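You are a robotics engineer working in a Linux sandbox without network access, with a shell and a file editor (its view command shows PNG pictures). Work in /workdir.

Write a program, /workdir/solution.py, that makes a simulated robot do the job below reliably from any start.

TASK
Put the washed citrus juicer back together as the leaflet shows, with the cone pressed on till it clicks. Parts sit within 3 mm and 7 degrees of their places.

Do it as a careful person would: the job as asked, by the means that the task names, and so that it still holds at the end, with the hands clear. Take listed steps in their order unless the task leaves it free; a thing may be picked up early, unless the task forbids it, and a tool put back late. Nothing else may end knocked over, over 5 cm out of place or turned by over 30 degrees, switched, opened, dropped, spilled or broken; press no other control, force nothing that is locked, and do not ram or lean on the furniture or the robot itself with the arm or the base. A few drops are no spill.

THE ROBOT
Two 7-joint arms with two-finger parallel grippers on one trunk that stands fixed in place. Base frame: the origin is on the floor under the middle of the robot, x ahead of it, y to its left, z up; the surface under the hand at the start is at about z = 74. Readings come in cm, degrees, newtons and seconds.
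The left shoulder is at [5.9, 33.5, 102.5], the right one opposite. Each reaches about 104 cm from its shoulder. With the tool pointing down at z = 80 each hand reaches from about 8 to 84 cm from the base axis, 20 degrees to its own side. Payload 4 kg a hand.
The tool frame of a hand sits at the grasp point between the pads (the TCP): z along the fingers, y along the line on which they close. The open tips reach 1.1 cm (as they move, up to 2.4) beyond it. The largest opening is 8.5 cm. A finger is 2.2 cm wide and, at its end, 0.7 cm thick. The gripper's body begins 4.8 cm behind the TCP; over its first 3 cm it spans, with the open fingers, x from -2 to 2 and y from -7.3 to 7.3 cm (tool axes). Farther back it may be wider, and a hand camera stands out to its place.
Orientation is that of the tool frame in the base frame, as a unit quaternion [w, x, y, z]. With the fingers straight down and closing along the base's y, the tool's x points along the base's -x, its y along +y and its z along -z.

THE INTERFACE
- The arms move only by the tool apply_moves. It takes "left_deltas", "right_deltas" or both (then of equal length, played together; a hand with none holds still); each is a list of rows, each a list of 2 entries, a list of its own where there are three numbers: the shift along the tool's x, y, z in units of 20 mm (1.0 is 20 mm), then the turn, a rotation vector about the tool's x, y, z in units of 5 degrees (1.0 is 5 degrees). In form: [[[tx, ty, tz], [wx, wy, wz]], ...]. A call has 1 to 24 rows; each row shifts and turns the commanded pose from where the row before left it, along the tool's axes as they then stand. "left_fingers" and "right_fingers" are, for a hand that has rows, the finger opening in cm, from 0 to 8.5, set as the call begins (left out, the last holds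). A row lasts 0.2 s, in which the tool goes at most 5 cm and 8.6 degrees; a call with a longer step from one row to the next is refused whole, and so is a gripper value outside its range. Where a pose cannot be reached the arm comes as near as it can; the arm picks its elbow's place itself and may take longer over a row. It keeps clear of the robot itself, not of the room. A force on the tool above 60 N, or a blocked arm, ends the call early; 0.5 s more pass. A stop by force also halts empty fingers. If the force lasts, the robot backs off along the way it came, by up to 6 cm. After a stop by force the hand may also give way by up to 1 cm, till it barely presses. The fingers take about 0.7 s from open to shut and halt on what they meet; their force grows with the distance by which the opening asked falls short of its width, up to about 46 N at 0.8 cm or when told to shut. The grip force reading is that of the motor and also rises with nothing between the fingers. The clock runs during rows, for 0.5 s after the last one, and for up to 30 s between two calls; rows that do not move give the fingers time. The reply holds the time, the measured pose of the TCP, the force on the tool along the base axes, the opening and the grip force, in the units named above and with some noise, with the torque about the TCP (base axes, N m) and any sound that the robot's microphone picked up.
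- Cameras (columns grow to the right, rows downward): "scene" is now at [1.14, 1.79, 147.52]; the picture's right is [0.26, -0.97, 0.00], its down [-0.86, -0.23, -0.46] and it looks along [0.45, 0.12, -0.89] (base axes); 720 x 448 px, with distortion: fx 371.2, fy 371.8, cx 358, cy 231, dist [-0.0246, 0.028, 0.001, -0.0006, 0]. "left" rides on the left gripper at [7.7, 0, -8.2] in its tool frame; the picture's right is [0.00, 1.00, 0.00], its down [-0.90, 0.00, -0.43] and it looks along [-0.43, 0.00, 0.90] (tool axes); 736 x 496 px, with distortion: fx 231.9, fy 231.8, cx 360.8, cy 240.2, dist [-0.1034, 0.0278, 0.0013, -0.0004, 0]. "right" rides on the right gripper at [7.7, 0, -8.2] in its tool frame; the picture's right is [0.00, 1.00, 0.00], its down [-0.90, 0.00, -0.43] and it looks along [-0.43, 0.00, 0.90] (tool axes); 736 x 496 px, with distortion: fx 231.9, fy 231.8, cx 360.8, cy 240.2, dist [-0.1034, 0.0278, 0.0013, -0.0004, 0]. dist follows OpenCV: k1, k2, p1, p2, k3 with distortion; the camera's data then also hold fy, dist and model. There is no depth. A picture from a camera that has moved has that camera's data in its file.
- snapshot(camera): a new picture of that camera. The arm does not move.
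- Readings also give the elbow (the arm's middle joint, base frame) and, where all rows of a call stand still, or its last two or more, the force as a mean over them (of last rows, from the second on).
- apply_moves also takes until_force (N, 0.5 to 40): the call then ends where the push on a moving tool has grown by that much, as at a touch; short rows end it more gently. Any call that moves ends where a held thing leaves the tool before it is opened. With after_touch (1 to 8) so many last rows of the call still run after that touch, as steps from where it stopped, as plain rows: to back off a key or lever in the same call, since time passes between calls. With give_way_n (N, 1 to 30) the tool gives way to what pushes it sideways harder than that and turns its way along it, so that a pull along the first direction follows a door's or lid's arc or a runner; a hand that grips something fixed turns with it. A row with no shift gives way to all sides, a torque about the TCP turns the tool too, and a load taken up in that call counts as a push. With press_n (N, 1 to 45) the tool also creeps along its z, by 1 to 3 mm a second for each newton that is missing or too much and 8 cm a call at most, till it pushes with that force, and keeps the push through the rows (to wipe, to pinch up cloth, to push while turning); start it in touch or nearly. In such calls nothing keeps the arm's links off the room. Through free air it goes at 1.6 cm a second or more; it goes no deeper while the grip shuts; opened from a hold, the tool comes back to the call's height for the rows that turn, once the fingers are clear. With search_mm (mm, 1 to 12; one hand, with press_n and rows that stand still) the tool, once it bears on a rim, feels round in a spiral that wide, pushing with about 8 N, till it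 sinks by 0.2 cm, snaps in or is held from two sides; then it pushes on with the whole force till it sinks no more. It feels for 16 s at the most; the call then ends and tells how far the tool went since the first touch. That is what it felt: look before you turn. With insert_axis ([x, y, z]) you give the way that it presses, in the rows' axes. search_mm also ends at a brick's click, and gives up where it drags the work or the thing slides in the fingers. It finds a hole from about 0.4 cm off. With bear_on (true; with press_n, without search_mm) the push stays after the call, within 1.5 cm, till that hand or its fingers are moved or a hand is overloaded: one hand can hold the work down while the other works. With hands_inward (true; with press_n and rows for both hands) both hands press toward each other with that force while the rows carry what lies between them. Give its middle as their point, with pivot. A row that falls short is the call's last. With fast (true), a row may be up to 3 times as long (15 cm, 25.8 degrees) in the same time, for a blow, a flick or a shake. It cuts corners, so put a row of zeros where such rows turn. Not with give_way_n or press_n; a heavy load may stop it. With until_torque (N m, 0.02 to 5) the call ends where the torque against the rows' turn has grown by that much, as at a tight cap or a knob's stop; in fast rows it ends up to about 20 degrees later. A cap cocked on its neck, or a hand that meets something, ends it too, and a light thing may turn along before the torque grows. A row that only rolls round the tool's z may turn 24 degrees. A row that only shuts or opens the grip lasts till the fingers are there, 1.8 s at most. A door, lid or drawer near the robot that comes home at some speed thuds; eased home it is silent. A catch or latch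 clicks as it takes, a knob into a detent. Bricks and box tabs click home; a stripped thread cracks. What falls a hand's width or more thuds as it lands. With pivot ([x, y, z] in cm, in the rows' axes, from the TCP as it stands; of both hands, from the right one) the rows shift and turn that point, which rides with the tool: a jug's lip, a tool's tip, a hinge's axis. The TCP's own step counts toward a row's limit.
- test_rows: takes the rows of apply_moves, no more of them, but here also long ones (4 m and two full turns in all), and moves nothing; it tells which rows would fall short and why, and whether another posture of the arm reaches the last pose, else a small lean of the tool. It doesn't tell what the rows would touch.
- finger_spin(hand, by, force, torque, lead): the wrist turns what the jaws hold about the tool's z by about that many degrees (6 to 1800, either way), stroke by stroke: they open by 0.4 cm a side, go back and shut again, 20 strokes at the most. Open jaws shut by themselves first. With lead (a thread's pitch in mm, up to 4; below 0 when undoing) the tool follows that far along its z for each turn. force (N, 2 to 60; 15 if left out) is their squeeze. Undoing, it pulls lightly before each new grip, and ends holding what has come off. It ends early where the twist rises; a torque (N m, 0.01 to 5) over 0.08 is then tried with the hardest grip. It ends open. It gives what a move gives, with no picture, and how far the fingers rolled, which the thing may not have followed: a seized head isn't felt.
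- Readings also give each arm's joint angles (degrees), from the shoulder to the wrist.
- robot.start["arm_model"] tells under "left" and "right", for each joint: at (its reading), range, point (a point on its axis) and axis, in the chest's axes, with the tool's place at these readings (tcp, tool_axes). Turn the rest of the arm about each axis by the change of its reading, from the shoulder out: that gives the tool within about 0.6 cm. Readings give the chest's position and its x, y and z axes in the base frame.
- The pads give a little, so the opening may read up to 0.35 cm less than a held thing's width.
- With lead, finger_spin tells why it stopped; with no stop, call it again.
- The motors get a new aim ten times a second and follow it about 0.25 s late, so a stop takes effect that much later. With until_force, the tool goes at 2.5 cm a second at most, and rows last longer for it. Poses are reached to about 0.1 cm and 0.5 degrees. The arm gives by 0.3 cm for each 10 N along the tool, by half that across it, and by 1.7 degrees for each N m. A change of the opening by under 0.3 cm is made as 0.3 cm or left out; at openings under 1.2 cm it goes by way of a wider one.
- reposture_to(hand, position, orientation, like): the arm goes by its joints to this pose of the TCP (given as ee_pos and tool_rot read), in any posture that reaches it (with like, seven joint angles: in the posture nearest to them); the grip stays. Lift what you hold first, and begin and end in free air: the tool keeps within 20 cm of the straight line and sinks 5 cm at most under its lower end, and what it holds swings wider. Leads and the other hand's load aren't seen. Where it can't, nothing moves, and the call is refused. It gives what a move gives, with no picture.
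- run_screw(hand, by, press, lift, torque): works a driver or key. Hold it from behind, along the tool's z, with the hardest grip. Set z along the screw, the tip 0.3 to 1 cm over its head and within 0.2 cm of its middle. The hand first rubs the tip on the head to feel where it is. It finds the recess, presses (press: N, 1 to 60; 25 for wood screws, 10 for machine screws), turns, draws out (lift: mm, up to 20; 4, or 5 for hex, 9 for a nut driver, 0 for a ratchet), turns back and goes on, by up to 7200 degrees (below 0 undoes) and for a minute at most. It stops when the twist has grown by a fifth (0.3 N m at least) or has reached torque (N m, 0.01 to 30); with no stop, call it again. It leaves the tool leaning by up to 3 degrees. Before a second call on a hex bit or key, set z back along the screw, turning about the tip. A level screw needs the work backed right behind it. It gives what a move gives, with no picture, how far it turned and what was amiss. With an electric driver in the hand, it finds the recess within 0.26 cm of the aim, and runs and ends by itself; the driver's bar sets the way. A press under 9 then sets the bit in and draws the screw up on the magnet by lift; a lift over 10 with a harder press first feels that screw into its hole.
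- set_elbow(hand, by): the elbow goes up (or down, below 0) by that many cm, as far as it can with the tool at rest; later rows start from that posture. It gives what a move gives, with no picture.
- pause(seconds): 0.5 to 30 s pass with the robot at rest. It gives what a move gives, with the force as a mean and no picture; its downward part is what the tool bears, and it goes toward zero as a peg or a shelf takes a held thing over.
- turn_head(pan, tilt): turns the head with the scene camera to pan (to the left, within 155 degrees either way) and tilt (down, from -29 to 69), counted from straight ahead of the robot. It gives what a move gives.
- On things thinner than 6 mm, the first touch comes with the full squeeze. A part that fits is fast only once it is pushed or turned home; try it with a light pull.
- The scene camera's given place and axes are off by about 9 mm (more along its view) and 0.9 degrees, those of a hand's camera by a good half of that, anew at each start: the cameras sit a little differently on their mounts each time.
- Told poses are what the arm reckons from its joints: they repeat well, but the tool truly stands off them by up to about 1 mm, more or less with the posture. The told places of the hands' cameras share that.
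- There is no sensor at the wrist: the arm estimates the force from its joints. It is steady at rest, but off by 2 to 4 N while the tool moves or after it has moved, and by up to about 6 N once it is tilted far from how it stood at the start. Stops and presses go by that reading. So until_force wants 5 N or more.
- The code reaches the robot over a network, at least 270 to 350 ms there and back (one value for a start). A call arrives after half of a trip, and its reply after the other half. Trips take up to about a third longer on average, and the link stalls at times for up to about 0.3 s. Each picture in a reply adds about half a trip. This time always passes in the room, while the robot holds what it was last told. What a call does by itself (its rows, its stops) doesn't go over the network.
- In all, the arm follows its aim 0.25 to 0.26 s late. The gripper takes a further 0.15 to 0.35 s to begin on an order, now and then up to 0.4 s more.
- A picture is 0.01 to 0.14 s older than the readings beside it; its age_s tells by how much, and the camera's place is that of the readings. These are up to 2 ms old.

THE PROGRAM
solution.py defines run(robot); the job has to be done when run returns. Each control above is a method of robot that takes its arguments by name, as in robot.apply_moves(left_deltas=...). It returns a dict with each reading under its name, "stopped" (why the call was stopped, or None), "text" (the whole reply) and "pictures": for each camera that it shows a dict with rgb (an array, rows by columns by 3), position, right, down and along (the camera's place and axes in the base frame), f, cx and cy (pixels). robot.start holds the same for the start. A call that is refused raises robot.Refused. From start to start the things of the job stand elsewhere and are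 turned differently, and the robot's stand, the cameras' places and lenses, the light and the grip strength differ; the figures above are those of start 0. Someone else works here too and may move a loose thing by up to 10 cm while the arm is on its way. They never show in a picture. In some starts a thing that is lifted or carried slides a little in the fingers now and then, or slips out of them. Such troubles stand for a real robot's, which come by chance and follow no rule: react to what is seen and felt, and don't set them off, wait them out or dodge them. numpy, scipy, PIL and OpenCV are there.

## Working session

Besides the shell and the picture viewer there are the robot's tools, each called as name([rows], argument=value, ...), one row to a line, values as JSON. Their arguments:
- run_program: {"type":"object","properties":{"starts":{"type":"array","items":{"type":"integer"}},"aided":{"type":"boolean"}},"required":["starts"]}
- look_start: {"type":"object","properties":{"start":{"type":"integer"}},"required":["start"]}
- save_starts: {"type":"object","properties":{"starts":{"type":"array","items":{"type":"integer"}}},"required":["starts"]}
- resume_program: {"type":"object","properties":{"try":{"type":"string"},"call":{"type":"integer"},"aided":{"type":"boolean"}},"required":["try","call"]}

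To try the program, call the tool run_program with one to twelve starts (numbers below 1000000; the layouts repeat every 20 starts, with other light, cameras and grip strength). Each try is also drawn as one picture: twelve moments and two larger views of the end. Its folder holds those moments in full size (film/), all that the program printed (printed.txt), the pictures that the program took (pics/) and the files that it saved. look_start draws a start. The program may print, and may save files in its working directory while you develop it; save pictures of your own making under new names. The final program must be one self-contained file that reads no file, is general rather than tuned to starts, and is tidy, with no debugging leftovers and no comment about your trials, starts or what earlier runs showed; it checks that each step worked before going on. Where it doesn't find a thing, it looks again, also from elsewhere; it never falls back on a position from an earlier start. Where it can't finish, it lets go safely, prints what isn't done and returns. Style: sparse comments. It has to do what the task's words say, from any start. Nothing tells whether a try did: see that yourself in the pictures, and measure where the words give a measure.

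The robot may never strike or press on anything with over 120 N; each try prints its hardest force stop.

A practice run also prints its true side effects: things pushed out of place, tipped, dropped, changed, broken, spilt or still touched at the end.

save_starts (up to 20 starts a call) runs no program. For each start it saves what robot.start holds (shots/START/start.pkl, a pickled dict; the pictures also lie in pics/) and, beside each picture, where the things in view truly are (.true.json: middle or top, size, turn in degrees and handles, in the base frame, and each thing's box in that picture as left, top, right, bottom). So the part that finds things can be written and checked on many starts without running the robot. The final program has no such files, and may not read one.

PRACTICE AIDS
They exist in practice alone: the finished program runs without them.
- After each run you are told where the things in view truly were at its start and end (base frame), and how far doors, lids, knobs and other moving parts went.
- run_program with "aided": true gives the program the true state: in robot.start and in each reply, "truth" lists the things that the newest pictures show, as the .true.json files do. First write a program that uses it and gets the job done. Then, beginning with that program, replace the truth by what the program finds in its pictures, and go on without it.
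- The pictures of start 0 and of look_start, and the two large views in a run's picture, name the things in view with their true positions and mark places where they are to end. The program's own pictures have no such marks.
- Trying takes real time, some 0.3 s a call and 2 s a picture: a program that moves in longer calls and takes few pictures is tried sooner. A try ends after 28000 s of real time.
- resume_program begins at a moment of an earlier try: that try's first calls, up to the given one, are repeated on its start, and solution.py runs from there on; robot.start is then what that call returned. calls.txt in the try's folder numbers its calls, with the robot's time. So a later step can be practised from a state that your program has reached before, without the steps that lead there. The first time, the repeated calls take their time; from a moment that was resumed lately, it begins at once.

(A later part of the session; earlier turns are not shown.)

```bash
cd /workdir && sed -n 400,790p solution.py
```

```text
        found.append((score[k], np.array([x[k], y[k], z])))
        score[np.hypot(x - x[k], y - y[k]) < 4] = 0
    return found


def handle_heading(view, place):
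    angles = np.arange(0, 360, 3)
    handle = np.vstack([points[::6] for _, points in SHAPES["jug"][-3:]]) * (1, 0.5, 1)
    uv = view.project(np.array([Pose(place, turn(a * UP))(handle) for a in angles])).astype(np.float32)
    hits = colour_mask(cv2.remap(view.rgb, uv, None, cv2.INTER_LINEAR), "orange")
    return angles[hits.mean(axis=1).argmax()]


def sightings(name, view, z, known=None):
    """Upright poses of a part whose colours and outline both match the view, the best first."""
    found = []
    slack = view.camera.slack
    starts = [(score, place, False) for score, place in candidates(name, view, z)]
    for score, place, rough in starts + ([(0.4, np.r_[known.p[:2], z], True)] if known else []):
        pose = Pose(place, turn(UP * handle_heading(view, place)) if name == "jug" else None)
        pixels = view.focal[0] / length(place - view.pose().p)
        reach = [2 * pixels] * rough + [pixels, 0.5 * pixels, 2.5, 1.5]
        pose, (share,) = fit(SHAPES[name], pose, [view], [1, 1, slack, slack, slack, 5 * (name == "jug")], reach,
                             floor=hidden_below(name, pose))
        if score * share > 0.2:
            found.append((score * share, Pose([*pose.p[:2], z], turn(UP * heading(pose.R[:, 0])))))
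    return sorted(found, key=lambda f: -f[0])


def lumps(name, views, place):
    """Rough poses of any tilt that put a part's coloured core where the views agree on that colour."""
    colour, core, thickness, tilt, _ = CORES[name]
    cell, corner = 0.4, np.array([place[0] - 22, place[1] - 22, TABLE])
    grid = corner + cell * np.moveaxis(np.indices((110, 110, 56)), 0, -1)
    votes = np.zeros(grid.shape[:3])
    for view in views:
        uv = view.project(grid)
        seen = view.sees(uv)
        column, row = np.round(uv[seen]).astype(int).T
        votes[seen] += np.where(colour_mask(view.rgb, colour)[row, column], 1, -1)
    solid = np.pad(votes >= 2, 1)
    labels = label(solid)[0][solid]
    if not len(labels):
        return []

    def filled(points):
        index = np.clip(np.round((points - corner) / cell).astype(int) + 1, 0, np.array(solid.shape) - 1)
        return solid[index[..., 0], index[..., 1], index[..., 2]].mean(axis=-1)

    rng = np.random.default_rng(0)
    shell = core[rng.integers(len(core), size=200)] + Rotation.random(200, rng).apply((thickness + 1) * UP)
    shell = shell[length(shell[:, None] - core).min(axis=1) > thickness + 0.7][:40]
    turns = Rotation.random(20000, rng).as_matrix()
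    turns = turns[turns[:, 2, 2] > np.cos(np.radians(tilt))][:800]
    sizes = np.bincount(labels)[labels]
    chance = np.minimum(sizes, 60) / sizes
    rough = []
    for anchor in rng.choice(corner + cell * (np.argwhere(solid) - 1), 500, p=chance / chance.sum()):
        places = anchor - turns @ core[0]
        inside, outside = (filled(places[:, None] + points @ turns.mT) for points in (core, shell))
        score = inside * (1 - outside)
        rough.append((score.max(), Pose(places[score.argmax()], turns[score.argmax()])))
    found = []
    for _, pose in sorted(rough, key=lambda r: -r[0]):
        if len(found) < 16 and pose(body(name))[:, 2].min() > TABLE - 1.5 and not any(alike(pose, f) for f in found):
            found.append(pose)
    return found


def alike(a, b):
    return length(a.p - b.p) < 1.5 and a.axis @ b.axis > 0.97


def confirmed(name, views, starts):
    """The poses, fitted from these starts, whose outline shows in most of the views, the best first."""
    if name == "spindle":
        starts = starts + [pose.turned(180 * pose.R[:, 0], pose(middle(name))) for pose in starts]
    found = []
    for start in starts:
        pose, shares = fit(SHAPES[name], start, views, [1, 1, 1, 10, 10, 10], (10, 6, 3, 1.5),
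                           Pose(start(middle(name))), hidden_below(name, start))
        if pose.tilt < 140:
            sunk = max(TABLE - pose(body(name))[:, 2].min(), 0)
            found.append((np.mean(sorted(shares)[-3:]), pose.shifted(sunk * UP)))
    found.sort(key=lambda f: -f[0])
    return [pose for share, pose in found[:1] if share > CORES[name][-1]]


def hidden_below(name, pose):
    """A standing spindle has its foot out of sight."""
    return pose.p[2] + 1.7 if name == "spindle" and pose.tilt < 10 else 0.0


# ---------------------------------------------------------------- the arm

SHOULDER = np.array([5.9, 33.5, 102.5])
UPPER_ARM, FOREARM, WRIST = 42.0, 40.0, 31.0
REST = Pose([38, 26, 110], pointing(90))
PARKED = [36, -48, 110]
STILL = [[0.0, 0.0, 0.0], [0.0, 0.0, 0.0]]


class Missed(Exception):
    """A step went wrong and can be tried again."""


class Dropped(Missed):
    pass


class Stuck(Missed):
    def __init__(self, goal):
        super().__init__("the arm could not get there")
        self.goal = goal


class Unfinished(Exception):
    pass


def posture(hand):
    """With the elbow up: the wrist's bearing and distance, its bend, and the hand's roll (0 to 360)."""
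    wrist = hand.p - WRIST * hand.axis - SHOULDER
    distance, side = length(wrist), level(heading(wrist) + 90)
    droop = np.arccos(np.clip((distance ** 2 + FOREARM ** 2 - UPPER_ARM ** 2) / (2 * distance * FOREARM), -1, 1))
    forearm = turn(side * np.degrees(droop)) @ wrist / distance
    hinge = np.cross(forearm, hand.axis)
    hinge = (hinge * np.copysign(1, hinge @ side) + 0.1 * side) @ hand.R
    return heading(wrist), distance, np.degrees(np.arccos(forearm @ hand.axis)), (90 + heading(hinge) - 180) % 360


def strain(hand):
    """Grows as a pose nears the arm's limits; over 10 it is hardly reached."""
    _, distance, bend, roll = posture(hand)
    over = np.array([(36 - distance) / 2.5, (distance - 66) / 3.5, (bend - 90) / 7, (abs(roll - 180) - 125) / 15])
    return np.sum(np.maximum(over, 0) ** 2) + 0.3 * abs(roll - 180) / 180


def within_reach(place):
    """The nearest place at that height that the hand reaches with its fingers down."""
    out = (place - SHOULDER) * (1, 1, 0)
    limit = np.sqrt(71 ** 2 - (place[2] + WRIST - SHOULDER[2]) ** 2)
    return place - out * max(1 - limit / length(out), 0)


def swing_twist(R):
    _, _, z, w = Rotation.from_matrix(R @ DOWN).as_quat()
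    yaw = np.degrees(2 * np.arctan2(z, w))
    return turn_vector(R @ DOWN @ turn(-yaw * UP)), yaw


def frames_between(start, end, count, spin=None):
    """Orientations that change the hand's lean and its spin about the vertical evenly."""
    (swing, yaw), (swing_to, yaw_to) = swing_twist(start), swing_twist(end)
    spin = wrap(yaw_to - yaw) if spin is None else spin
    return [turn(swing + f * (swing_to - swing)) @ pointing(yaw + f * spin) for f in np.linspace(0, 1, count + 1)]


class Arm:
    def __init__(self, robot, side):
        self.robot, self.side, self.state = robot, side, robot.start
        self.aim = self.pose
        self.holding = None
        self.sounds = ""

    def read(self, key):
        return self.state[f"{self.side}_{key}"]

    @property
    def pose(self):
        w, x, y, z = self.read("tool_rot")
        return Pose(self.read("ee_pos"), Rotation.from_quat([x, y, z, w]).as_matrix())

    def take(self, reply):
        self.state = reply
        self.sounds += str(reply.get("heard") or "")
        if reply["stopped"]:
            self.aim = self.pose
        if self.holding and self.read("opening") < 0.35 * self.holding:
            self.holding = None
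            raise Dropped
        return reply["stopped"]

    def send(self, rows, fingers=None, **options):
        options[self.side + "_deltas"] = rows
        if fingers is not None:
            options[self.side + "_fingers"] = float(fingers)
        return self.take(self.robot.apply_moves(**options))

    def set_fingers(self, opening):
        self.holding = None
        self.send([STILL], opening)

    def press(self, rows, **options):
        self.send(rows, insert_axis=(-self.pose.R[2]).tolist(), **options)
        self.aim = self.pose

    def rows_to(self, goal, step):
        """Rows from the aim to goal that turn the hand the way its last joint has room for."""
        (swing, yaw), (swing_to, yaw_to) = swing_twist(self.aim.R), swing_twist(goal.R)
        spin, shift = wrap(yaw_to - yaw), goal.p - self.aim.p
        if self.side == "left" and (abs(spin) > 15 or length(shift[:2]) > 8):
            bearing, _, _, roll = posture(goal)
            needed = bearing + roll - posture(self.aim)[0] - (180 - self.read("joint angles")[6])
            spin = needed + wrap(spin - needed)
        count = int(np.ceil(max(length(shift) / step, (abs(spin) + length(swing_to - swing)) / 8, 1)))
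        frames = frames_between(self.aim.R, goal.R, count, spin)
        return [[(shift @ a / count / 2).tolist(), (turn_vector(a.T @ b) / 5).tolist()]
                for a, b in zip(frames, frames[1:])]

    def move(self, goal, step=4.0, fingers=None, touch=None):
        """Goes to goal in a straight line. With touch (a force), tells whether it met something first."""
        options = {"until_force": touch} if touch else {}
        for _ in range(3):
            rows = self.rows_to(goal, step) + [STILL]
            self.aim, stop = goal, None
            while rows and not stop:
                stop, rows = self.send(rows[:24], fingers, **options), rows[24:]
            if not stop or "left the tool" not in stop:
                break
        if stop and touch and "force" in stop:
            return True
        miss = length(self.pose.p - goal.p) + 0.1 * angle_between(self.pose, goal)
        if miss > 0.4:
            self.aim = self.pose
        if miss > 1.2:
            raise Stuck(goal)
        return False

    def lower(self, goal, point, heights):
        """Comes down to these heights over goal, each time trimming the hand's error at a point of the
        tool frame. Tells whether it met something."""
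        above = goal.shifted((heights[0] + 0.45) * UP)
        self.rise(above.p[2])
        if self.move(above, step=1.5, touch=10):
            return True
        for height in heights:
            error = (self.aim(point) - self.pose(point)) * (1, 1, 0)
            self.aim = self.aim.shifted(-0.8 * error)
            if self.move(goal.shifted(height * UP), step=0.4, touch=7):
                return True
        return False

    def rise(self, z):
        if z > self.aim.p[2] + 0.05:
            self.move(Pose([*self.aim.p[:2], z], self.aim.R), step=2.0 if self.holding else 3.0)

    def straighten(self):
        """Takes up the elbow-up posture in free air, with the last joint in the middle of its range."""
        self.rise(106)
        bearing, _, bend, roll = posture(REST)
        x, y, z, w = Rotation.from_matrix(REST.R).as_quat()
        self.take(self.robot.reposture_to(hand=self.side, position=REST.p.tolist(), orientation=[w, x, y, z],
                                          like=[-bearing, 10, 0, 90, 0, bend, 180 - roll]))
        self.aim = self.pose


def hand_spheres(opening):
    """Centres and radii that cover the hand and wrist, in the tool frame; four tips, then two knuckles first."""
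    y = opening / 2
    links = np.linspace((y + 1.7, -3.2 - 0.2 * y), (4.8 + 0.2 * y, -6.5 - 0.55 * y), 3)
    spheres = np.array([(x, s * (y + 0.35), finger_reach(opening) - 0.5, 0.5) for x in (-0.7, 0.7) for s in (-1, 1)]
                       + [(0, s * side, z, 1.6) for side, z in links for s in (-1, 1)]
                       + [(8.3, 0, -9.5, 2.9), (5, 0, -12, 3), (0, 0, -9, 4.2), (0, 0, -14, 5),
                          (6.5, -3, -15.5, 2.4), (6.5, 3, -15.5, 2.4), (0, 0, -21, 6), (0, 0, -31, 7)])
    return spheres[:, :3], spheres[:, 3]


def grip_on(name, pose, twist, lean, along=0.0):
    """The hand's pose that pinches a part: turned about its axis, leaning from it and shifted along it."""
    part = PARTS[name]
    R = pointing(twist, lean)
    hand = Pose((part.pinch + along) * UP + part.offset * R[:, 1] - part.depth * R[:, 2], R)
    tips = [(x, 0, finger_reach(part.width)) for x in (-1.1, 1.1)]
    hand = pose @ hand.shifted(UP * max(0, part.lowest - hand(tips)[:, 2].min()))
    return hand.shifted(UP * max(0, pose(body(name))[:, 2].min() + 0.15 - hand(tips)[:, 2].min()))


# ---------------------------------------------------------------- room on the table

class Bench:
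    """Where the parts stand, and what room that leaves the hand."""

    def __init__(self):
        self.poses = {}
        self.stacked = ["base"]
        self.holder = None
        self.patch = None
        self.failed = []

    def put(self, name, pose):
        if name in self.stacked and name in self.poses:
            shift = (pose.p - self.poses[name].p) * (1, 1, 0)
            self.poses.update({other: self.poses[other].shifted(shift) for other in self.stacked})
        else:
            self.poses[name] = pose

    def mark_patch(self):
        """Between the robot and the parts nothing tall stands; around that patch something may."""
        rims = [pose(rings((PARTS[name].radius, 0), n=12)) for name, pose in self.poses.items()]
        self.patch = ConvexHull(np.vstack(rims + [SHOULDER, SHOULDER * (1, 0, 1)])[:, :2]).equations

    def cylinders(self, without):
        """Upright cylinders (x, y, radius, top) that cover the things."""
        found = [[*self.holder[:2], 4.0, TABLE + 2]] if self.holder is not None else []
        for name, pose in self.poses.items():
            if name != without:
                top = pose(body(name))[:, 2].max()
                found.append([*pose.p[:2], PARTS[name].radius, top])
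                if name == "jug":
                    found += [[*pose(point)[:2], 1.6, top] for point in HANDLE_AND_SPOUT]
        return np.array(found)

    def top(self, without):
        return max((top for *_, top in self.cylinders(without)), default=TABLE + 10)

    def stack_top(self):
        return max(TABLE + PARTS[name].seat + PARTS[name].height for name in self.stacked)

    def effort(self, hand, opening, cylinders, fingers=True):
        """How hard a pose is for the arm, and how near it takes the hand to things."""
        centres, radii = hand_spheres(opening)
        centres = hand(centres)
        wide = length(centres[:, None, :2] - cylinders[:, :2]) - cylinders[:, 2]
        high = centres[:, 2:] - cylinders[:, 3]
        gaps = np.where((wide > 0) & (high > 0), np.hypot(wide, high), np.maximum(wide, high)) - radii[:, None]
        gaps = np.r_[gaps[0 if fingers else 6:].ravel(), (centres[:, 2] - radii - TABLE)[4:]]
        outside = (centres[:, :2] @ self.patch[:, :2].T + self.patch[:, 2]).max(axis=1) + radii
        outside -= 0.6 * np.maximum(centres[:, 2] - TABLE - 10, 0)
        outside[centres[:, 2] - radii > TABLE + 28] = 0
        return (strain(hand) + 4 * np.sum(np.maximum(1.2 - gaps, 0) ** 2)
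                + 0.04 * np.sum(np.maximum(outside, 0) ** 2))

    def seat(self, name, yaw=0):
        return Pose([*self.poses["base"].p[:2], TABLE + PARTS[name].seat], turn(yaw * UP))

    def handle_yaw(self):
        """The jug's handle points to the right, or as near to that as leaves the loose parts free."""
        def cost(yaw):
            gaps = [length((pose.p - point)[:2]) - PARTS[name].radius - 1.5
                    for point in self.seat("jug", yaw)(HANDLE_AND_SPOUT)
                    for name, pose in self.poses.items() if name != "jug" and name not in self.stacked]
            return abs(yaw + 90) / 30 + sum(max(1.5 - gap, 0) ** 2 * 4 for gap in gaps)
        return min(range(-200, -40, 5), key=cost)

    def plan_grip(self, name, now):
        """The easiest grip that also lets the part be placed, and the opening to come down with."""
        part, pose, cylinders = PARTS[name], self.poses[name], self.cylinders(name)
        seat = self.seat(name, self.handle_yaw() if name == "jug" else 0)
        lying = name == "spindle" and pose.tilt > 45
        opening = part.width + 1.0 if lying else part.opening
        options = []
        for lean, along in product(range(-min(part.lean, 20), part.lean + 1, 10), (0, -1.1, 1.9) if lying else (0,)):
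            placing = {twist: self.effort(grip_on(name, seat, twist, lean, along), part.width, cylinders, False)
                       for twist in range(0, 360, 10)}
            for twist in placing:
                grip = grip_on(name, pose, twist, lean, along)
                slant = 180 - grip.tilt
                if slant < 65:
                    tried = sum(np.exp(-(angle_between(grip, old) / 30) ** 2 - length((grip.p - old.p)[:2]) ** 2 / 2)
                                for old in self.failed)
                    cost = (self.effort(grip, opening, cylinders) + 0.001 * (lean ** 2 + slant ** 2)
                            + (placing[twist] if name == "jug" else min(placing.values())) + 0.1 * abs(along)
                            + 100 * grip.R[2, 1] ** 2 + 0.002 * angle_between(grip, now) + 3 * tried)
                    options.append((cost, grip))
        if not options:
            raise Unfinished(f"the {name} lies so that the hand cannot take it")
        _, grip = min(options, key=lambda option: option[0])
        return grip, opening

    def plan_yaw(self, name, held, now):
        """The turn of the held part on the stack that is easiest on the hand."""
        if name == "jug":
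            return self.handle_yaw()
        cylinders = self.cylinders(name)

        def cost(yaw):
            hand = self.seat(name, yaw) @ held.inverse()
            return self.effort(hand, PARTS[name].width, cylinders, fingers=False) + 0.002 * angle_between(hand, now)
        return min(range(0, 360, 10), key=cost)


# ---------------------------------------------------------------- the job

ORDER = ["spindle", "jug", "strainer", "cone", "cover"]
GUIDES = {"spindle": "base", "jug": "base", "strainer": "base", "cone": "strainer", "cover": "strainer"}
PLAY = {"jug": 0.2, "strainer": 0.2, "cover": 0.26}
SLIDES = {"spindle": (4.5, [0.15, 0.05, 0.4, 0.5, 0.7, 0.5])}   # it can slide far, but hangs straight
CLEARANCE = 1.8
CLICK = 0.15
```

run_program(starts=[130,131,132,133,134,135,136,137,138,139], aided=false)

```text
start 130: the program ran to its end; ended at 274 s after 140 calls; force stops 0; side effects: none; picture: runs/035_start130/film.png
truly, at the start (base frame, cm): juicer motor base middle [52.0, 20.0, 77.9], turned -113.0 degrees; drive spindle middle [37.0, 24.3, 78.8], turned -58.0 degrees; juice jug middle [36.8, -2.6, 77.4], turned -111.0 degrees; pulp strainer middle [54.5, 39.3, 75.5], turned 173.0 degrees; dust cover middle [57.9, -10.1, 77.8], turned -90.0 degrees; reamer cone middle [31.7, 34.8, 76.6], turned 51.0 degrees; spindle holder middle [37.0, 24.3, 75.0], turned -58.0 degrees; ice pack middle [39.5, -41.5, 75.1], turned -90.0 degrees; short divider middle [52.3, -50.0, 77.4], turned -90.0 degrees; long divider middle [56.4, -50.0, 77.4], turned -90.0 degrees; peg rack middle [54.5, -50.0, 75.5], turned -90.0 degrees; dressing pot middle [40.5, -51.0, 76.0], turned -90.0 degrees
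truly, at the end (base frame, cm): juicer motor base middle [52.0, 20.0, 77.9], turned -113.0 degrees; drive spindle middle [52.0, 20.0, 84.6], turned -52.0 degrees; juice jug middle [52.0, 18.6, 83.6], turned -89.0 degrees; pulp strainer middle [52.1, 19.9, 87.5], turned -177.0 degrees; dust cover middle [52.1, 19.9, 91.2], turned -70.0 degrees; reamer cone middle [52.0, 20.0, 89.3], turned 51.0 degrees; dressing pot middle [40.5, -51.0, 76.0], turned -90.0 degrees; spindle holder middle [37.0, 24.3, 75.0], turned -57.0 degrees; ice pack middle [39.5, -41.5, 75.1], turned -90.0 degrees; short divider middle [52.3, -50.0, 77.4], turned -90.0 degrees; long divider middle [56.4, -50.0, 77.4], turned -90.0 degrees; peg rack middle [54.5, -50.0, 75.5], turned -90.0 degrees; lunch box middle [49.5, -70.5, 77.0], turned -90.0 degrees

start 131: the program ran to its end; ended at 272 s after 144 calls; force stops 0; side effects: none; picture: runs/035_start131/film.png
truly, at the start (base frame, cm): juicer motor base middle [54.8, 5.7, 77.9], turned -85.0 degrees; drive spindle middle [36.5, 25.4, 78.8], turned -112.0 degrees; juice jug middle [39.4, -15.9, 77.4], turned -128.0 degrees; pulp strainer middle [55.7, 32.4, 75.5], turned -82.0 degrees; dust cover middle [34.6, 9.7, 77.8], turned -180.0 degrees; reamer cone middle [42.0, 38.4, 76.6], turned 70.0 degrees; spindle holder middle [36.5, 25.4, 75.0], turned -112.0 degrees; leaflet middle [80.1, -0.6, 87.3], turned -85.0 degrees
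truly, at the end (base frame, cm): juicer motor base middle [54.8, 5.7, 77.9], turned -85.0 degrees; juice jug middle [54.7, 4.4, 83.6], turned -90.0 degrees; pulp strainer middle [54.7, 5.7, 87.5], turned -81.0 degrees; dust cover middle [54.8, 5.8, 91.2], turned 180.0 degrees; reamer cone middle [54.8, 5.7, 89.3], turned 69.0 degrees; spindle holder middle [36.5, 25.4, 75.0], turned -112.0 degrees; ice pack middle [39.5, -46.5, 75.1], turned -90.0 degrees; dressing pot middle [40.5, -56.0, 76.0], turned -90.0 degrees; short divider middle [52.3, -55.0, 77.4], turned -90.0 degrees; long divider middle [56.4, -55.0, 77.4], turned -90.0 degrees; peg rack middle [54.5, -55.0, 75.5], turned -90.0 degrees

start 132: the program ran to its end; ended at 284 s after 147 calls; force stops 0; side effects: none; picture: runs/035_start132/film.png
truly, at the start (base frame, cm): juicer motor base middle [51.4, 13.9, 77.9], turned -113.0 degrees; drive spindle middle [42.1, 38.6, 78.8], turned -72.0 degrees; juice jug middle [36.2, -7.9, 77.4], turned 178.0 degrees; pulp strainer middle [62.1, 45.9, 75.5], turned -84.0 degrees; dust cover middle [57.1, -10.0, 77.8], turned -89.0 degrees; reamer cone middle [46.3, 48.8, 76.6], turned 35.0 degrees; spindle holder middle [42.1, 38.6, 75.0], turned -72.0 degrees; ice pack middle [39.5, -36.5, 75.1], turned -90.0 degrees; short divider middle [52.3, -45.0, 77.4], turned -90.0 degrees; long divider middle [56.4, -45.0, 77.4], turned -90.0 degrees; peg rack middle [54.5, -45.0, 75.5], turned -90.0 degrees; leaflet middle [80.3, 13.8, 87.3], turned -92.0 degrees; dressing pot middle [40.5, -46.0, 76.0], turned -90.0 degrees
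truly, at the end (base frame, cm): juicer motor base middle [49.9, 7.7, 77.9], turned -112.0 degrees; juice jug middle [49.9, 6.3, 83.6], turned -90.0 degrees; pulp strainer middle [49.9, 7.6, 87.5], turned -84.0 degrees; dust cover middle [49.9, 7.7, 91.2], turned -78.0 degrees; reamer cone middle [49.9, 7.7, 89.3], turned 39.0 degrees; dressing pot middle [40.5, -46.0, 76.0], turned -90.0 degrees; short divider middle [52.3, -45.0, 77.4], turned -90.0 degrees; ice pack middle [39.5, -36.5, 75.1], turned -90.0 degrees; spindle holder middle [42.1, 38.5, 75.0], turned -72.0 degrees; long divider middle [56.4, -45.0, 77.4], turned -90.0 degrees; peg rack middle [54.5, -45.0, 75.5], turned -90.0 degrees; lunch box middle [49.5, -65.5, 77.0], turned -90.0 degrees

start 133: the program ran to its end; ended at 284 s after 154 calls; force stops 0; side effects: none; picture: runs/035_start133/film.png
truly, at the start (base frame, cm): juicer motor base middle [36.3, 10.4, 77.9], turned -90.0 degrees; drive spindle middle [29.9, 24.5, 78.8], turned -88.0 degrees; juice jug middle [29.4, -9.9, 77.4], turned -95.0 degrees; pulp strainer middle [50.3, 32.1, 75.5], turned 100.0 degrees; dust cover middle [56.0, -6.4, 77.8], turned -83.0 degrees; reamer cone middle [29.8, 38.7, 76.6], turned 76.0 degrees; spindle holder middle [29.9, 24.5, 75.0], turned -88.0 degrees; leaflet middle [69.9, 24.5, 87.3], turned -89.0 degrees; ice pack middle [34.5, -41.5, 75.1], turned -90.0 degrees; long divider middle [51.4, -50.0, 77.4], turned -90.0 degrees; short divider middle [47.3, -50.0, 77.4], turned -90.0 degrees; peg rack middle [49.5, -50.0, 75.5], turned -90.0 degrees
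truly, at the end (base frame, cm): juicer motor base middle [36.3, 10.4, 77.9], turned -90.0 degrees; drive spindle middle [36.3, 10.4, 84.6], turned -89.0 degrees; juice jug middle [36.4, 9.1, 83.6], turned -90.0 degrees; pulp strainer middle [36.3, 10.4, 87.5], turned 101.0 degrees; dust cover middle [36.3, 10.5, 91.2], turned -83.0 degrees; reamer cone middle [36.3, 10.4, 89.3], turned 76.0 degrees; dressing pot middle [35.5, -51.0, 76.0], turned -90.0 degrees; short divider middle [47.3, -50.0, 77.4], turned -90.0 degrees; ice pack middle [34.5, -41.5, 75.1], turned -90.0 degrees; spindle holder middle [29.9, 24.5, 75.0], turned -88.0 degrees; long divider middle [51.4, -50.0, 77.4], turned -90.0 degrees; peg rack middle [49.5, -50.0, 75.5], turned -90.0 degrees; leaflet middle [69.9, 24.5, 87.3], turned -89.0 degrees; lunch box middle [44.5, -70.5, 77.0], turned -90.0 degrees

start 134: the program ran to its end; ended at 273 s after 142 calls; force stops 0; side effects: none; picture: runs/035_start134/film.png
truly, at the start (base frame, cm): juicer motor base middle [43.9, 2.9, 77.9], turned 180.0 degrees; drive spindle middle [30.5, 21.5, 78.8], turned -63.0 degrees; juice jug middle [32.6, -17.3, 77.4], turned -83.0 degrees; pulp strainer middle [45.1, 26.8, 75.5], turned 6.0 degrees; dust cover middle [50.6, -20.9, 77.8], turned -90.0 degrees; reamer cone middle [31.8, 9.1, 76.6], turned -5.0 degrees; leaflet middle [72.7, 7.7, 87.3], turned -83.0 degrees; ice pack middle [34.5, -51.5, 75.1], turned -90.0 degrees; spindle holder middle [30.5, 21.5, 75.0], turned -63.0 degrees
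truly, at the end (base frame, cm): juicer motor base middle [43.9, 2.9, 77.9], turned 180.0 degrees; juice jug middle [43.9, 1.5, 83.6], turned -89.0 degrees; pulp strainer middle [43.8, 2.8, 87.5], turned 7.0 degrees; dust cover middle [43.8, 2.9, 91.2], turned -79.0 degrees; reamer cone middle [43.8, 2.9, 89.3], turned -5.0 degrees; ice pack middle [34.5, -51.5, 75.1], turned -90.0 degrees; spindle holder middle [30.5, 21.5, 75.0], turned -63.0 degrees; dressing pot middle [35.5, -61.0, 76.0], turned -90.0 degrees; short divider middle [47.3, -60.0, 77.4], turned -90.0 degrees; long divider middle [51.4, -60.0, 77.4], turned -90.0 degrees; peg rack middle [49.5, -60.0, 75.5], turned -90.0 degrees

start 135: the program ran to its end; ended at 320 s after 165 calls; force stops 0; side effects: none; picture: runs/035_start135/film.png
truly, at the start (base frame, cm): juicer motor base middle [49.9, 17.3, 77.9], turned 5.0 degrees; drive spindle middle [32.0, 28.9, 78.8], turned -73.0 degrees; juice jug middle [35.1, -4.4, 77.4], turned -82.0 degrees; pulp strainer middle [47.3, 48.3, 75.5], turned -123.0 degrees; dust cover middle [54.7, -12.4, 77.8], turned 8.0 degrees; reamer cone middle [56.0, 33.8, 76.6], turned -180.0 degrees; spindle holder middle [32.0, 28.9, 75.0], turned -73.0 degrees; leaflet middle [77.4, 13.9, 87.3], turned -85.0 degrees; ice pack middle [39.5, -36.5, 75.1], turned -90.0 degrees
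truly, at the end (base frame, cm): juicer motor base middle [49.9, 17.3, 77.9], turned 5.0 degrees; drive spindle middle [49.9, 17.3, 84.6], turned -114.0 degrees; juice jug middle [49.9, 15.9, 83.6], turned -90.0 degrees; pulp strainer middle [49.9, 17.3, 87.5], turned -123.0 degrees; dust cover middle [49.8, 17.4, 91.2], turned 28.0 degrees; reamer cone middle [49.9, 17.3, 89.3], turned 160.0 degrees; dressing pot middle [40.5, -46.0, 76.0], turned -90.0 degrees; spindle holder middle [32.0, 28.9, 75.0], turned -73.0 degrees; short divider middle [52.3, -45.0, 77.4], turned -90.0 degrees; ice pack middle [39.5, -36.5, 75.1], turned -90.0 degrees; long divider middle [56.4, -45.0, 77.4], turned -90.0 degrees; peg rack middle [54.5, -45.0, 75.5], turned -90.0 degrees; lunch box middle [49.5, -65.5, 77.0], turned -90.0 degrees

start 136: the program ran to its end; ended at 295 s after 156 calls; force stops 0; side effects: none; picture: runs/035_start136/film.png
truly, at the start (base frame, cm): juicer motor base middle [44.6, 14.6, 77.9], turned -83.0 degrees; drive spindle middle [29.9, 30.3, 78.8], turned -116.0 degrees; juice jug middle [31.4, -6.0, 77.4], turned 6.0 degrees; pulp strainer middle [49.5, 38.6, 75.5], turned 136.0 degrees; dust cover middle [50.7, -4.0, 77.8], turned -95.0 degrees; reamer cone middle [27.2, 42.9, 76.6], turned -38.0 degrees; leaflet middle [70.8, 13.1, 87.3], turned -91.0 degrees; spindle holder middle [29.9, 30.3, 75.0], turned -116.0 degrees; long divider middle [51.4, -45.0, 77.4], turned -90.0 degrees; ice pack middle [34.5, -36.5, 75.1], turned -90.0 degrees; short divider middle [47.3, -45.0, 77.4], turned -90.0 degrees; peg rack middle [49.5, -45.0, 75.5], turned -90.0 degrees; dressing pot middle [35.5, -46.0, 76.0], turned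 -90.0 degrees
truly, at the end (base frame, cm): juicer motor base middle [44.6, 14.6, 77.9], turned -83.0 degrees; drive spindle middle [44.6, 14.6, 84.6], turned -139.0 degrees; juice jug middle [44.7, 13.2, 83.6], turned -90.0 degrees; pulp strainer middle [44.6, 14.6, 87.5], turned 147.0 degrees; dust cover middle [44.6, 14.6, 91.2], turned -95.0 degrees; reamer cone middle [44.6, 14.6, 89.3], turned -41.0 degrees; dressing pot middle [35.5, -46.0, 76.0], turned -90.0 degrees; short divider middle [47.3, -45.0, 77.4], turned -90.0 degrees; spindle holder middle [29.9, 30.4, 75.0], turned -116.0 degrees; long divider middle [51.4, -45.0, 77.4], turned -90.0 degrees; ice pack middle [34.5, -36.5, 75.1], turned -90.0 degrees; peg rack middle [49.5, -45.0, 75.5], turned -90.0 degrees; lunch box middle [44.5, -65.5, 77.0], turned -90.0 degrees; leaflet middle [70.8, 13.1, 87.3], turned -91.0 degrees

start 137: the program ran to its end; ended at 272 s after 144 calls; force stops 0; side effects: none; picture: runs/035_start137/film.png
truly, at the start (base frame, cm): juicer motor base middle [47.2, 19.2, 77.9], turned -156.0 degrees; drive spindle middle [30.9, 33.7, 78.8], turned -101.0 degrees; juice jug middle [32.6, -6.2, 77.4], turned -106.0 degrees; pulp strainer middle [46.7, 40.1, 75.5], turned -119.0 degrees; dust cover middle [50.7, -5.5, 77.8], turned 81.0 degrees; reamer cone middle [28.5, 17.2, 76.6], turned -143.0 degrees; leaflet middle [73.7, 9.2, 87.3], turned -96.0 degrees; spindle holder middle [30.9, 33.7, 75.0], turned -101.0 degrees; ice pack middle [34.5, -36.5, 75.1], turned -90.0 degrees; short divider middle [47.3, -45.0, 77.4], turned -90.0 degrees
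truly, at the end (base frame, cm): juicer motor base middle [39.8, 13.0, 77.9], turned -160.0 degrees; drive spindle middle [39.8, 13.0, 84.6], turned -101.0 degrees; juice jug middle [39.8, 11.7, 83.6], turned -90.0 degrees; pulp strainer middle [39.8, 13.0, 87.5], turned -118.0 degrees; dust cover middle [39.8, 13.0, 91.2], turned 81.0 degrees; reamer cone middle [39.8, 13.1, 89.3], turned -144.0 degrees; dressing pot middle [35.5, -46.0, 76.0], turned -90.0 degrees; short divider middle [47.3, -45.0, 77.4], turned -90.0 degrees; spindle holder middle [30.9, 33.7, 75.0], turned -101.0 degrees; long divider middle [51.4, -45.0, 77.4], turned -90.0 degrees; ice pack middle [34.5, -36.5, 75.1], turned -90.0 degrees; peg rack middle [49.5, -45.0, 75.5], turned -90.0 degrees; lunch box middle [44.5, -65.5, 77.0], turned -90.0 degrees

start 138: the program ran to its end; ended at 350 s after 157 calls; force stops 0; side effects: none; picture: runs/035_start138/film.png
truly, at the start (base frame, cm): juicer motor base middle [54.8, 14.5, 77.9], turned -85.0 degrees; drive spindle middle [35.1, 30.7, 78.8], turned -87.0 degrees; juice jug middle [38.9, -6.1, 77.4], turned -89.0 degrees; pulp strainer middle [57.7, 33.5, 75.5], turned -12.0 degrees; dust cover middle [60.2, -16.7, 77.8], turned -3.0 degrees; reamer cone middle [37.6, 51.5, 76.6], turned 163.0 degrees; ice pack middle [44.5, -36.5, 75.1], turned -90.0 degrees; spindle holder middle [35.1, 30.7, 75.0], turned -87.0 degrees; short divider middle [57.3, -45.0, 77.4], turned -90.0 degrees; long divider middle [61.4, -45.0, 77.4], turned -90.0 degrees; dressing pot middle [45.5, -46.0, 76.0], turned -90.0 degrees; peg rack middle [59.5, -45.0, 75.5], turned -90.0 degrees; leaflet middle [83.2, 19.9, 87.3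], turned -97.0 degrees
truly, at the end (base frame, cm): juicer motor base middle [54.8, 14.5, 77.9], turned -85.0 degrees; drive spindle middle [54.8, 14.4, 84.6], turned -85.0 degrees; juice jug middle [54.8, 13.1, 83.6], turned -91.0 degrees; pulp strainer middle [54.8, 14.4, 87.5], turned -19.0 degrees; dust cover middle [60.2, -16.7, 77.8], turned -3.0 degrees; reamer cone middle [58.7, 42.3, 76.1], turned -69.0 degrees; spindle holder middle [35.1, 30.7, 75.0], turned -87.0 degrees; dressing pot middle [45.5, -46.0, 76.0], turned -90.0 degrees; ice pack middle [44.5, -36.5, 75.1], turned -90.0 degrees; short divider middle [57.3, -45.0, 77.4], turned -90.0 degrees; long divider middle [61.4, -45.0, 77.4], turned -90.0 degrees; peg rack middle [59.5, -45.0, 75.5], turned -90.0 degrees; lunch box middle [54.5, -65.5, 77.0], turned -90.0 degrees
Stopped: the cone was not found.
Not in place: cone, cover.
The cone is not pressed home.

start 139: the program ran to its end; ended at 332 s after 178 calls; force stops 0; side effects: none; picture: runs/035_start139/film.png
truly, at the start (base frame, cm): juicer motor base middle [45.2, 9.1, 77.9], turned 87.0 degrees; drive spindle middle [30.6, 19.7, 78.8], turned -60.0 degrees; juice jug middle [28.4, -3.5, 77.4], turned -88.0 degrees; pulp strainer middle [54.6, 44.0, 75.5], turned 178.0 degrees; dust cover middle [45.8, -9.7, 77.8], turned -22.0 degrees; reamer cone middle [41.8, 30.2, 76.6], turned -37.0 degrees; spindle holder middle [30.6, 19.7, 75.0], turned -60.0 degrees; ice pack middle [34.5, -41.5, 75.1], turned -90.0 degrees; short divider middle [47.3, -50.0, 77.4], turned -90.0 degrees; long divider middle [51.4, -50.0, 77.4], turned -90.0 degrees; peg rack middle [49.5, -50.0, 75.5], turned -90.0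 degrees; leaflet middle [75.2, 10.3, 87.3], turned -92.0 degrees; dressing pot middle [35.5, -51.0, 76.0], turned -90.0 degrees
truly, at the end (base frame, cm): juicer motor base middle [51.2, 6.8, 77.9], turned 87.0 degrees; juice jug middle [51.4, 5.5, 83.6], turned -85.0 degrees; pulp strainer middle [51.2, 6.7, 87.5], turned 175.0 degrees; dust cover middle [51.2, 6.8, 91.2], turned -21.0 degrees; reamer cone middle [51.2, 6.8, 89.3], turned -37.0 degrees; dressing pot middle [35.5, -51.0, 76.0], turned -90.0 degrees; short divider middle [47.3, -50.0, 77.4], turned -90.0 degrees; ice pack middle [34.5, -41.5, 75.1], turned -90.0 degrees; spindle holder middle [30.6, 19.8, 75.0], turned -60.0 degrees; long divider middle [51.4, -50.0, 77.4], turned -90.0 degrees; peg rack middle [49.5, -50.0, 75.5], turned -90.0 degrees; lunch box middle [44.5, -70.5, 77.0], turned -90.0 degrees
```

View /workdir/runs/035_start138/film.png

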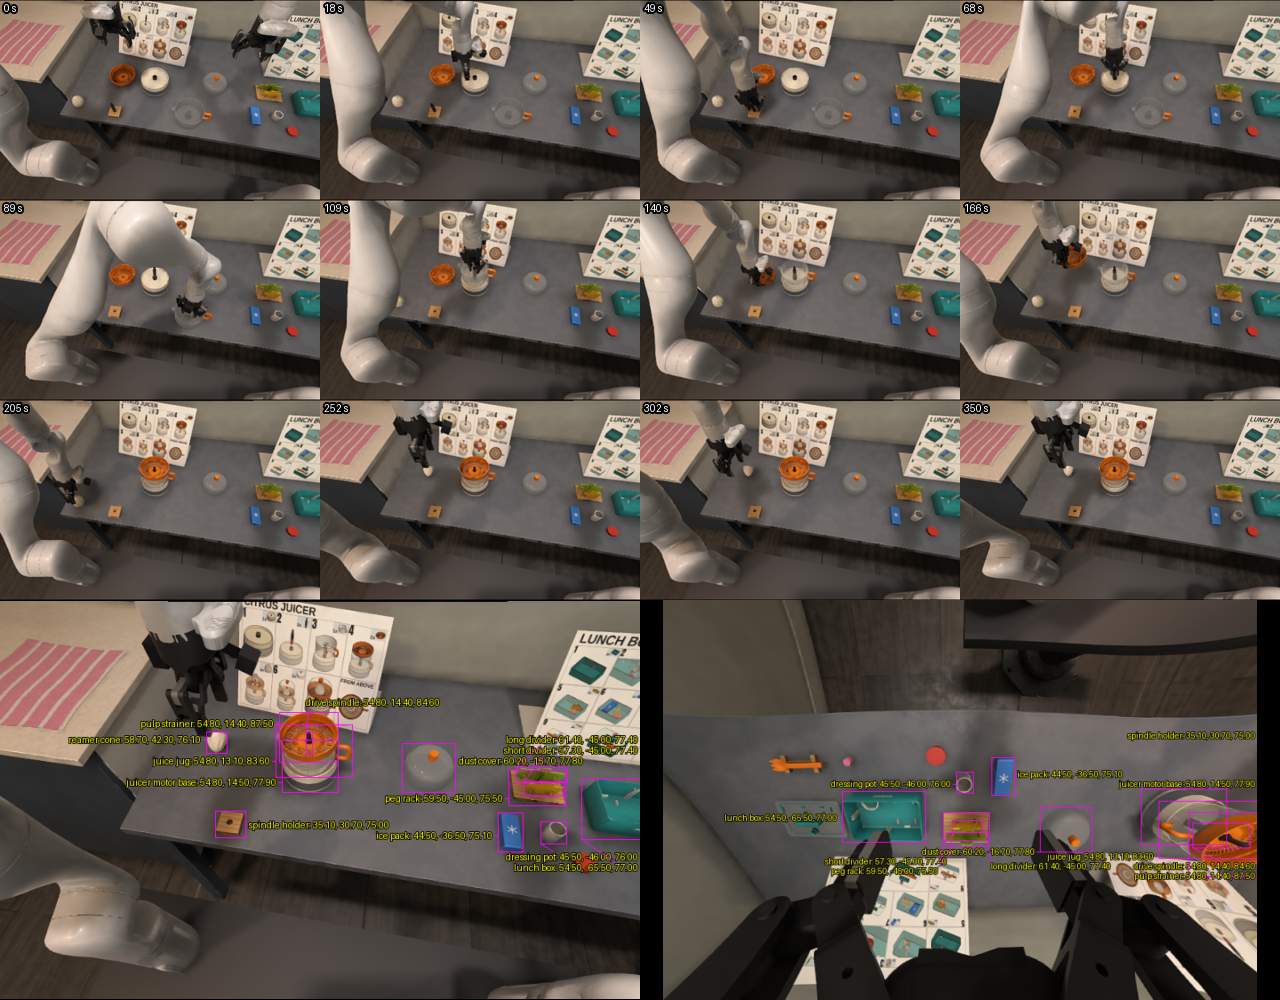

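```bash
cd /workdir && ls runs/035_start138 runs/035_start138/pics | head -120 && cut -c1-170 runs/035_start138/calls.txt | sed -n 85,160p
```

```text
runs/035_start138:
calls.txt
film
film.png
pics
printed.txt
solution.py

runs/035_start138/pics:
000_left.json
000_left.png
000_right.json
000_right.png
000_scene.json
000_scene.png
005_scene.json
005_scene.png
007_left.json
007_left.png
010_left.json
010_left.png
012_left.json
012_left.png
015_left.json
015_left.png
018_left.json
018_left.png
022_left.json
022_left.png
026_left.json
026_left.png
031_left.json
031_left.png
043_left.json
043_left.png
046_left.json
046_left.png
050_left.json
050_left.png
054_left.json
054_left.png
060_left.json
060_left.png
075_left.json
075_left.png
079_left.json
079_left.png
083_left.json
083_left.png
086_left.json
086_left.png
094_left.json
094_left.png
098_left.json
098_left.png
101_left.json
101_left.png
106_left.json
106_left.png
118_left.json
118_left.png
122_left.json
122_left.png
125_left.json
125_left.png
128_left.json
128_left.png
132_left.json
132_left.png
141_left.json
141_left.png
144_left.json
144_left.png
146_left.json
146_left.png
148_left.json
148_left.png
150_left.json
150_left.png
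154_scene.json
154_scene.png
156_left.json
156_left.png
160_left.json
160_left.png
163_left.json
163_left.png
166_left.json
166_left.png
168_left.json
168_left.png
170_left.json
170_left.png
174_left.json
174_left.png
176_left.json
176_left.png
178_left.json
178_left.png
180_left.json
180_left.png
184_left.json
184_left.png
186_left.json
186_left.png
188_left.json
188_left.png
190_left.json
190_left.png
85 175.2 s apply_moves
86 176.6 s apply_moves
87 178.3 s apply_moves
88 179.7 s apply_moves
89 181.2 s apply_moves
90 182.7 s apply_moves
91 184.4 s apply_moves
92 185.5 s apply_moves
93 185.9 s snapshot
94 187.8 s apply_moves
95 189.3 s apply_moves
96 190.6 s apply_moves
97 190.9 s snapshot
98 194.5 s apply_moves
99 194.9 s snapshot
100 196.9 s apply_moves
101 203.0 s apply_moves
102 203.4 s snapshot
103 205.2 s apply_moves
104 208.1 s apply_moves
105 208.4 s snapshot
106 210.8 s apply_moves
107 213.7 s apply_moves
108 215.8 s apply_moves
109 218.9 s apply_moves
110 221.7 s pause
111 223.4 s apply_moves
112 226.0 s apply_moves
113 226.5 s snapshot
114 230.8 s apply_moves
115 231.2 s snapshot
116 234.7 s apply_moves
117 235.1 s snapshot
118 238.3 s apply_moves
119 238.7 s snapshot
120 241.9 s apply_moves
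121 242.3 s snapshot
122 252.3 s apply_moves
123 253.5 s apply_moves
124 254.0 s snapshot
125 257.5 s apply_moves
126 257.9 s snapshot
127 264.3 s apply_moves
128 269.1 s apply_moves
129 269.5 s snapshot
130 275.4 s apply_moves
131 280.5 s apply_moves
132 280.9 s snapshot
133 284.1 s apply_moves
134 284.5 s snapshot
135 287.9 s apply_moves
136 288.3 s snapshot
137 291.9 s apply_moves
138 292.3 s snapshot
139 301.8 s apply_moves
140 303.3 s apply_moves
141 303.7 s snapshot
142 306.9 s apply_moves
143 307.3 s snapshot
144 310.6 s apply_moves
145 310.9 s snapshot
146 314.2 s apply_moves
147 314.5 s snapshot
148 326.0 s apply_moves
149 329.9 s apply_moves
150 330.4 s snapshot
151 333.6 s apply_moves
152 334.0 s snapshot
153 337.2 s apply_moves
154 337.7 s snapshot
155 341.0 s apply_moves
156 341.4 s snapshot
157 350.0 s apply_moves
```

```bash
cd /workdir && python - <<'E'
import cv2, numpy as np
d='runs/035_start138/pics/'
names=['128_left','132_left','141_left','144_left','146_left','148_left','150_left','174_left','176_left']
ims=[]
for n in names:
    im=cv2.imread(d+n+'.png'); im=cv2.resize(im,(552,372)); cv2.putText(im,n,(5,20),0,0.6,(0,255,255),2); ims.append(im)
cv2.imwrite('work/v138.png',np.vstack([np.hstack(ims[i:i+3]) for i in (0,3,6)]))
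E
ls work; cat work/ed.py; cat work/build.py; cat work/res.py
```

```text
a.png
b.png
build.py
c.png
c1.py
c2.py
c3.py
cal0.npy
col.py
col2.py
crop.py
dev.py
devwrap.py
e1.py
e2.py
e3.py
e4.py
e5.py
e6.py
e7.py
e8.py
e9.py
ed.py
final_a.py
geo.py
joints.py
lg.sh
lib0.py
lib1.py
lib2.py
m0.png
m1.png
m2.png
m3.png
m4.png
mont.py
o.png
res.py
show.py
src
src_v1
src_v2
src_v3
src_v4
summ.py
t1.py
t2.py
t20.py
t21.py
t22.py
t23.py
t24.py
t25.py
t26.py
t27.py
t28.py
t29.py
t3.py
t30.py
t31.py
t32.py
t33.py
t34.py
t35.py
t36.py
t37.py
t38.py
t39.py
t4.py
t40.py
t41.py
t42.py
t43.py
t44.py
t5.py
t6.py
t7.py
t8.py
tl.py
u1.py
u10.py
u2.py
u3.py
u4.py
u5.py
u6.py
u7.py
u8.py
u9.py
v138.png
x1.py
x2.py
x3.py
x4.py
x5.py
S='/workdir/work/src/'
def sub(f,a,b):
    import glob
    f=glob.glob(S+f+'*')[0]; s=open(f).read(); assert s.count(a)==1,(f,a,s.count(a)); open(f,'w').write(s.replace(a,b))
import glob,sys
s=''.join(open(f).read() for f in sorted(glob.glob('/workdir/work/src/*.py')))
if sys.argv[1:]==['final']: s=''.join(l for l in s.splitlines(True) if not l.rstrip().endswith('#DEV'))
else: s+=open('/workdir/work/devwrap.py').read()+''.join(open(f).read() for f in sys.argv[1:])
compile(s,'s','exec'); open('/workdir/solution.py','w').write(s); print(len(s.splitlines()),'lines')
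# end state from the last aided snapshot of each run
import sys,glob,pickle,numpy as np
KEY=dict(base='motor',spindle='drive',jug='juice jug',strainer='strainer',cone='cone',cover='dust cover')
Z=dict(spindle=84.6,jug=83.6,strainer=87.5,cone=89.3,cover=91.2)
for run in sorted(sum((glob.glob('/workdir/runs/'+p) for p in sys.argv[1:]),[]),key=lambda r:(r.split('/')[-1][:3],int(r.split('start')[-1]))):
    T={}
    for f in sorted(glob.glob(run+'/snap*'),key=lambda f:int(f.split('snap_')[1].split('_')[0]))[-3:]:
        for t in pickle.load(open(f,'rb'))['r'].get('truth') or []:
            for n,w in KEY.items():
                if w in t['name']: T[n]=t
    o=[]
    for n in Z:
        if n not in T or 'base' not in T: o.append(n[:3]+' ?'); continue
        c=np.array(T[n]['centre'])-np.r_[T['base']['centre'][:2],Z[n]]
        if n=='jug': c[:2]-=1.35*np.array([np.cos(np.radians(T[n]['yaw'])),np.sin(np.radians(T[n]['yaw']))])
        o.append('%s %.2f%s%s'%(n[:3],np.hypot(*c[:2]),' dz%.1f'%c[2] if abs(c[2])>.05 else '',' t%d'%T[n]['tilt'] if T[n]['tilt'] else '')+(' hex%+d'%((T[n]['yaw']-T['base']['yaw']+30)%60-30) if n=='spindle' else ''))
    L=open(run+'/log.txt').read()
    print(run.split('/')[-1],' | '.join(o),'snap' if 'heard snap' in L else 'NOSNAP')
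```

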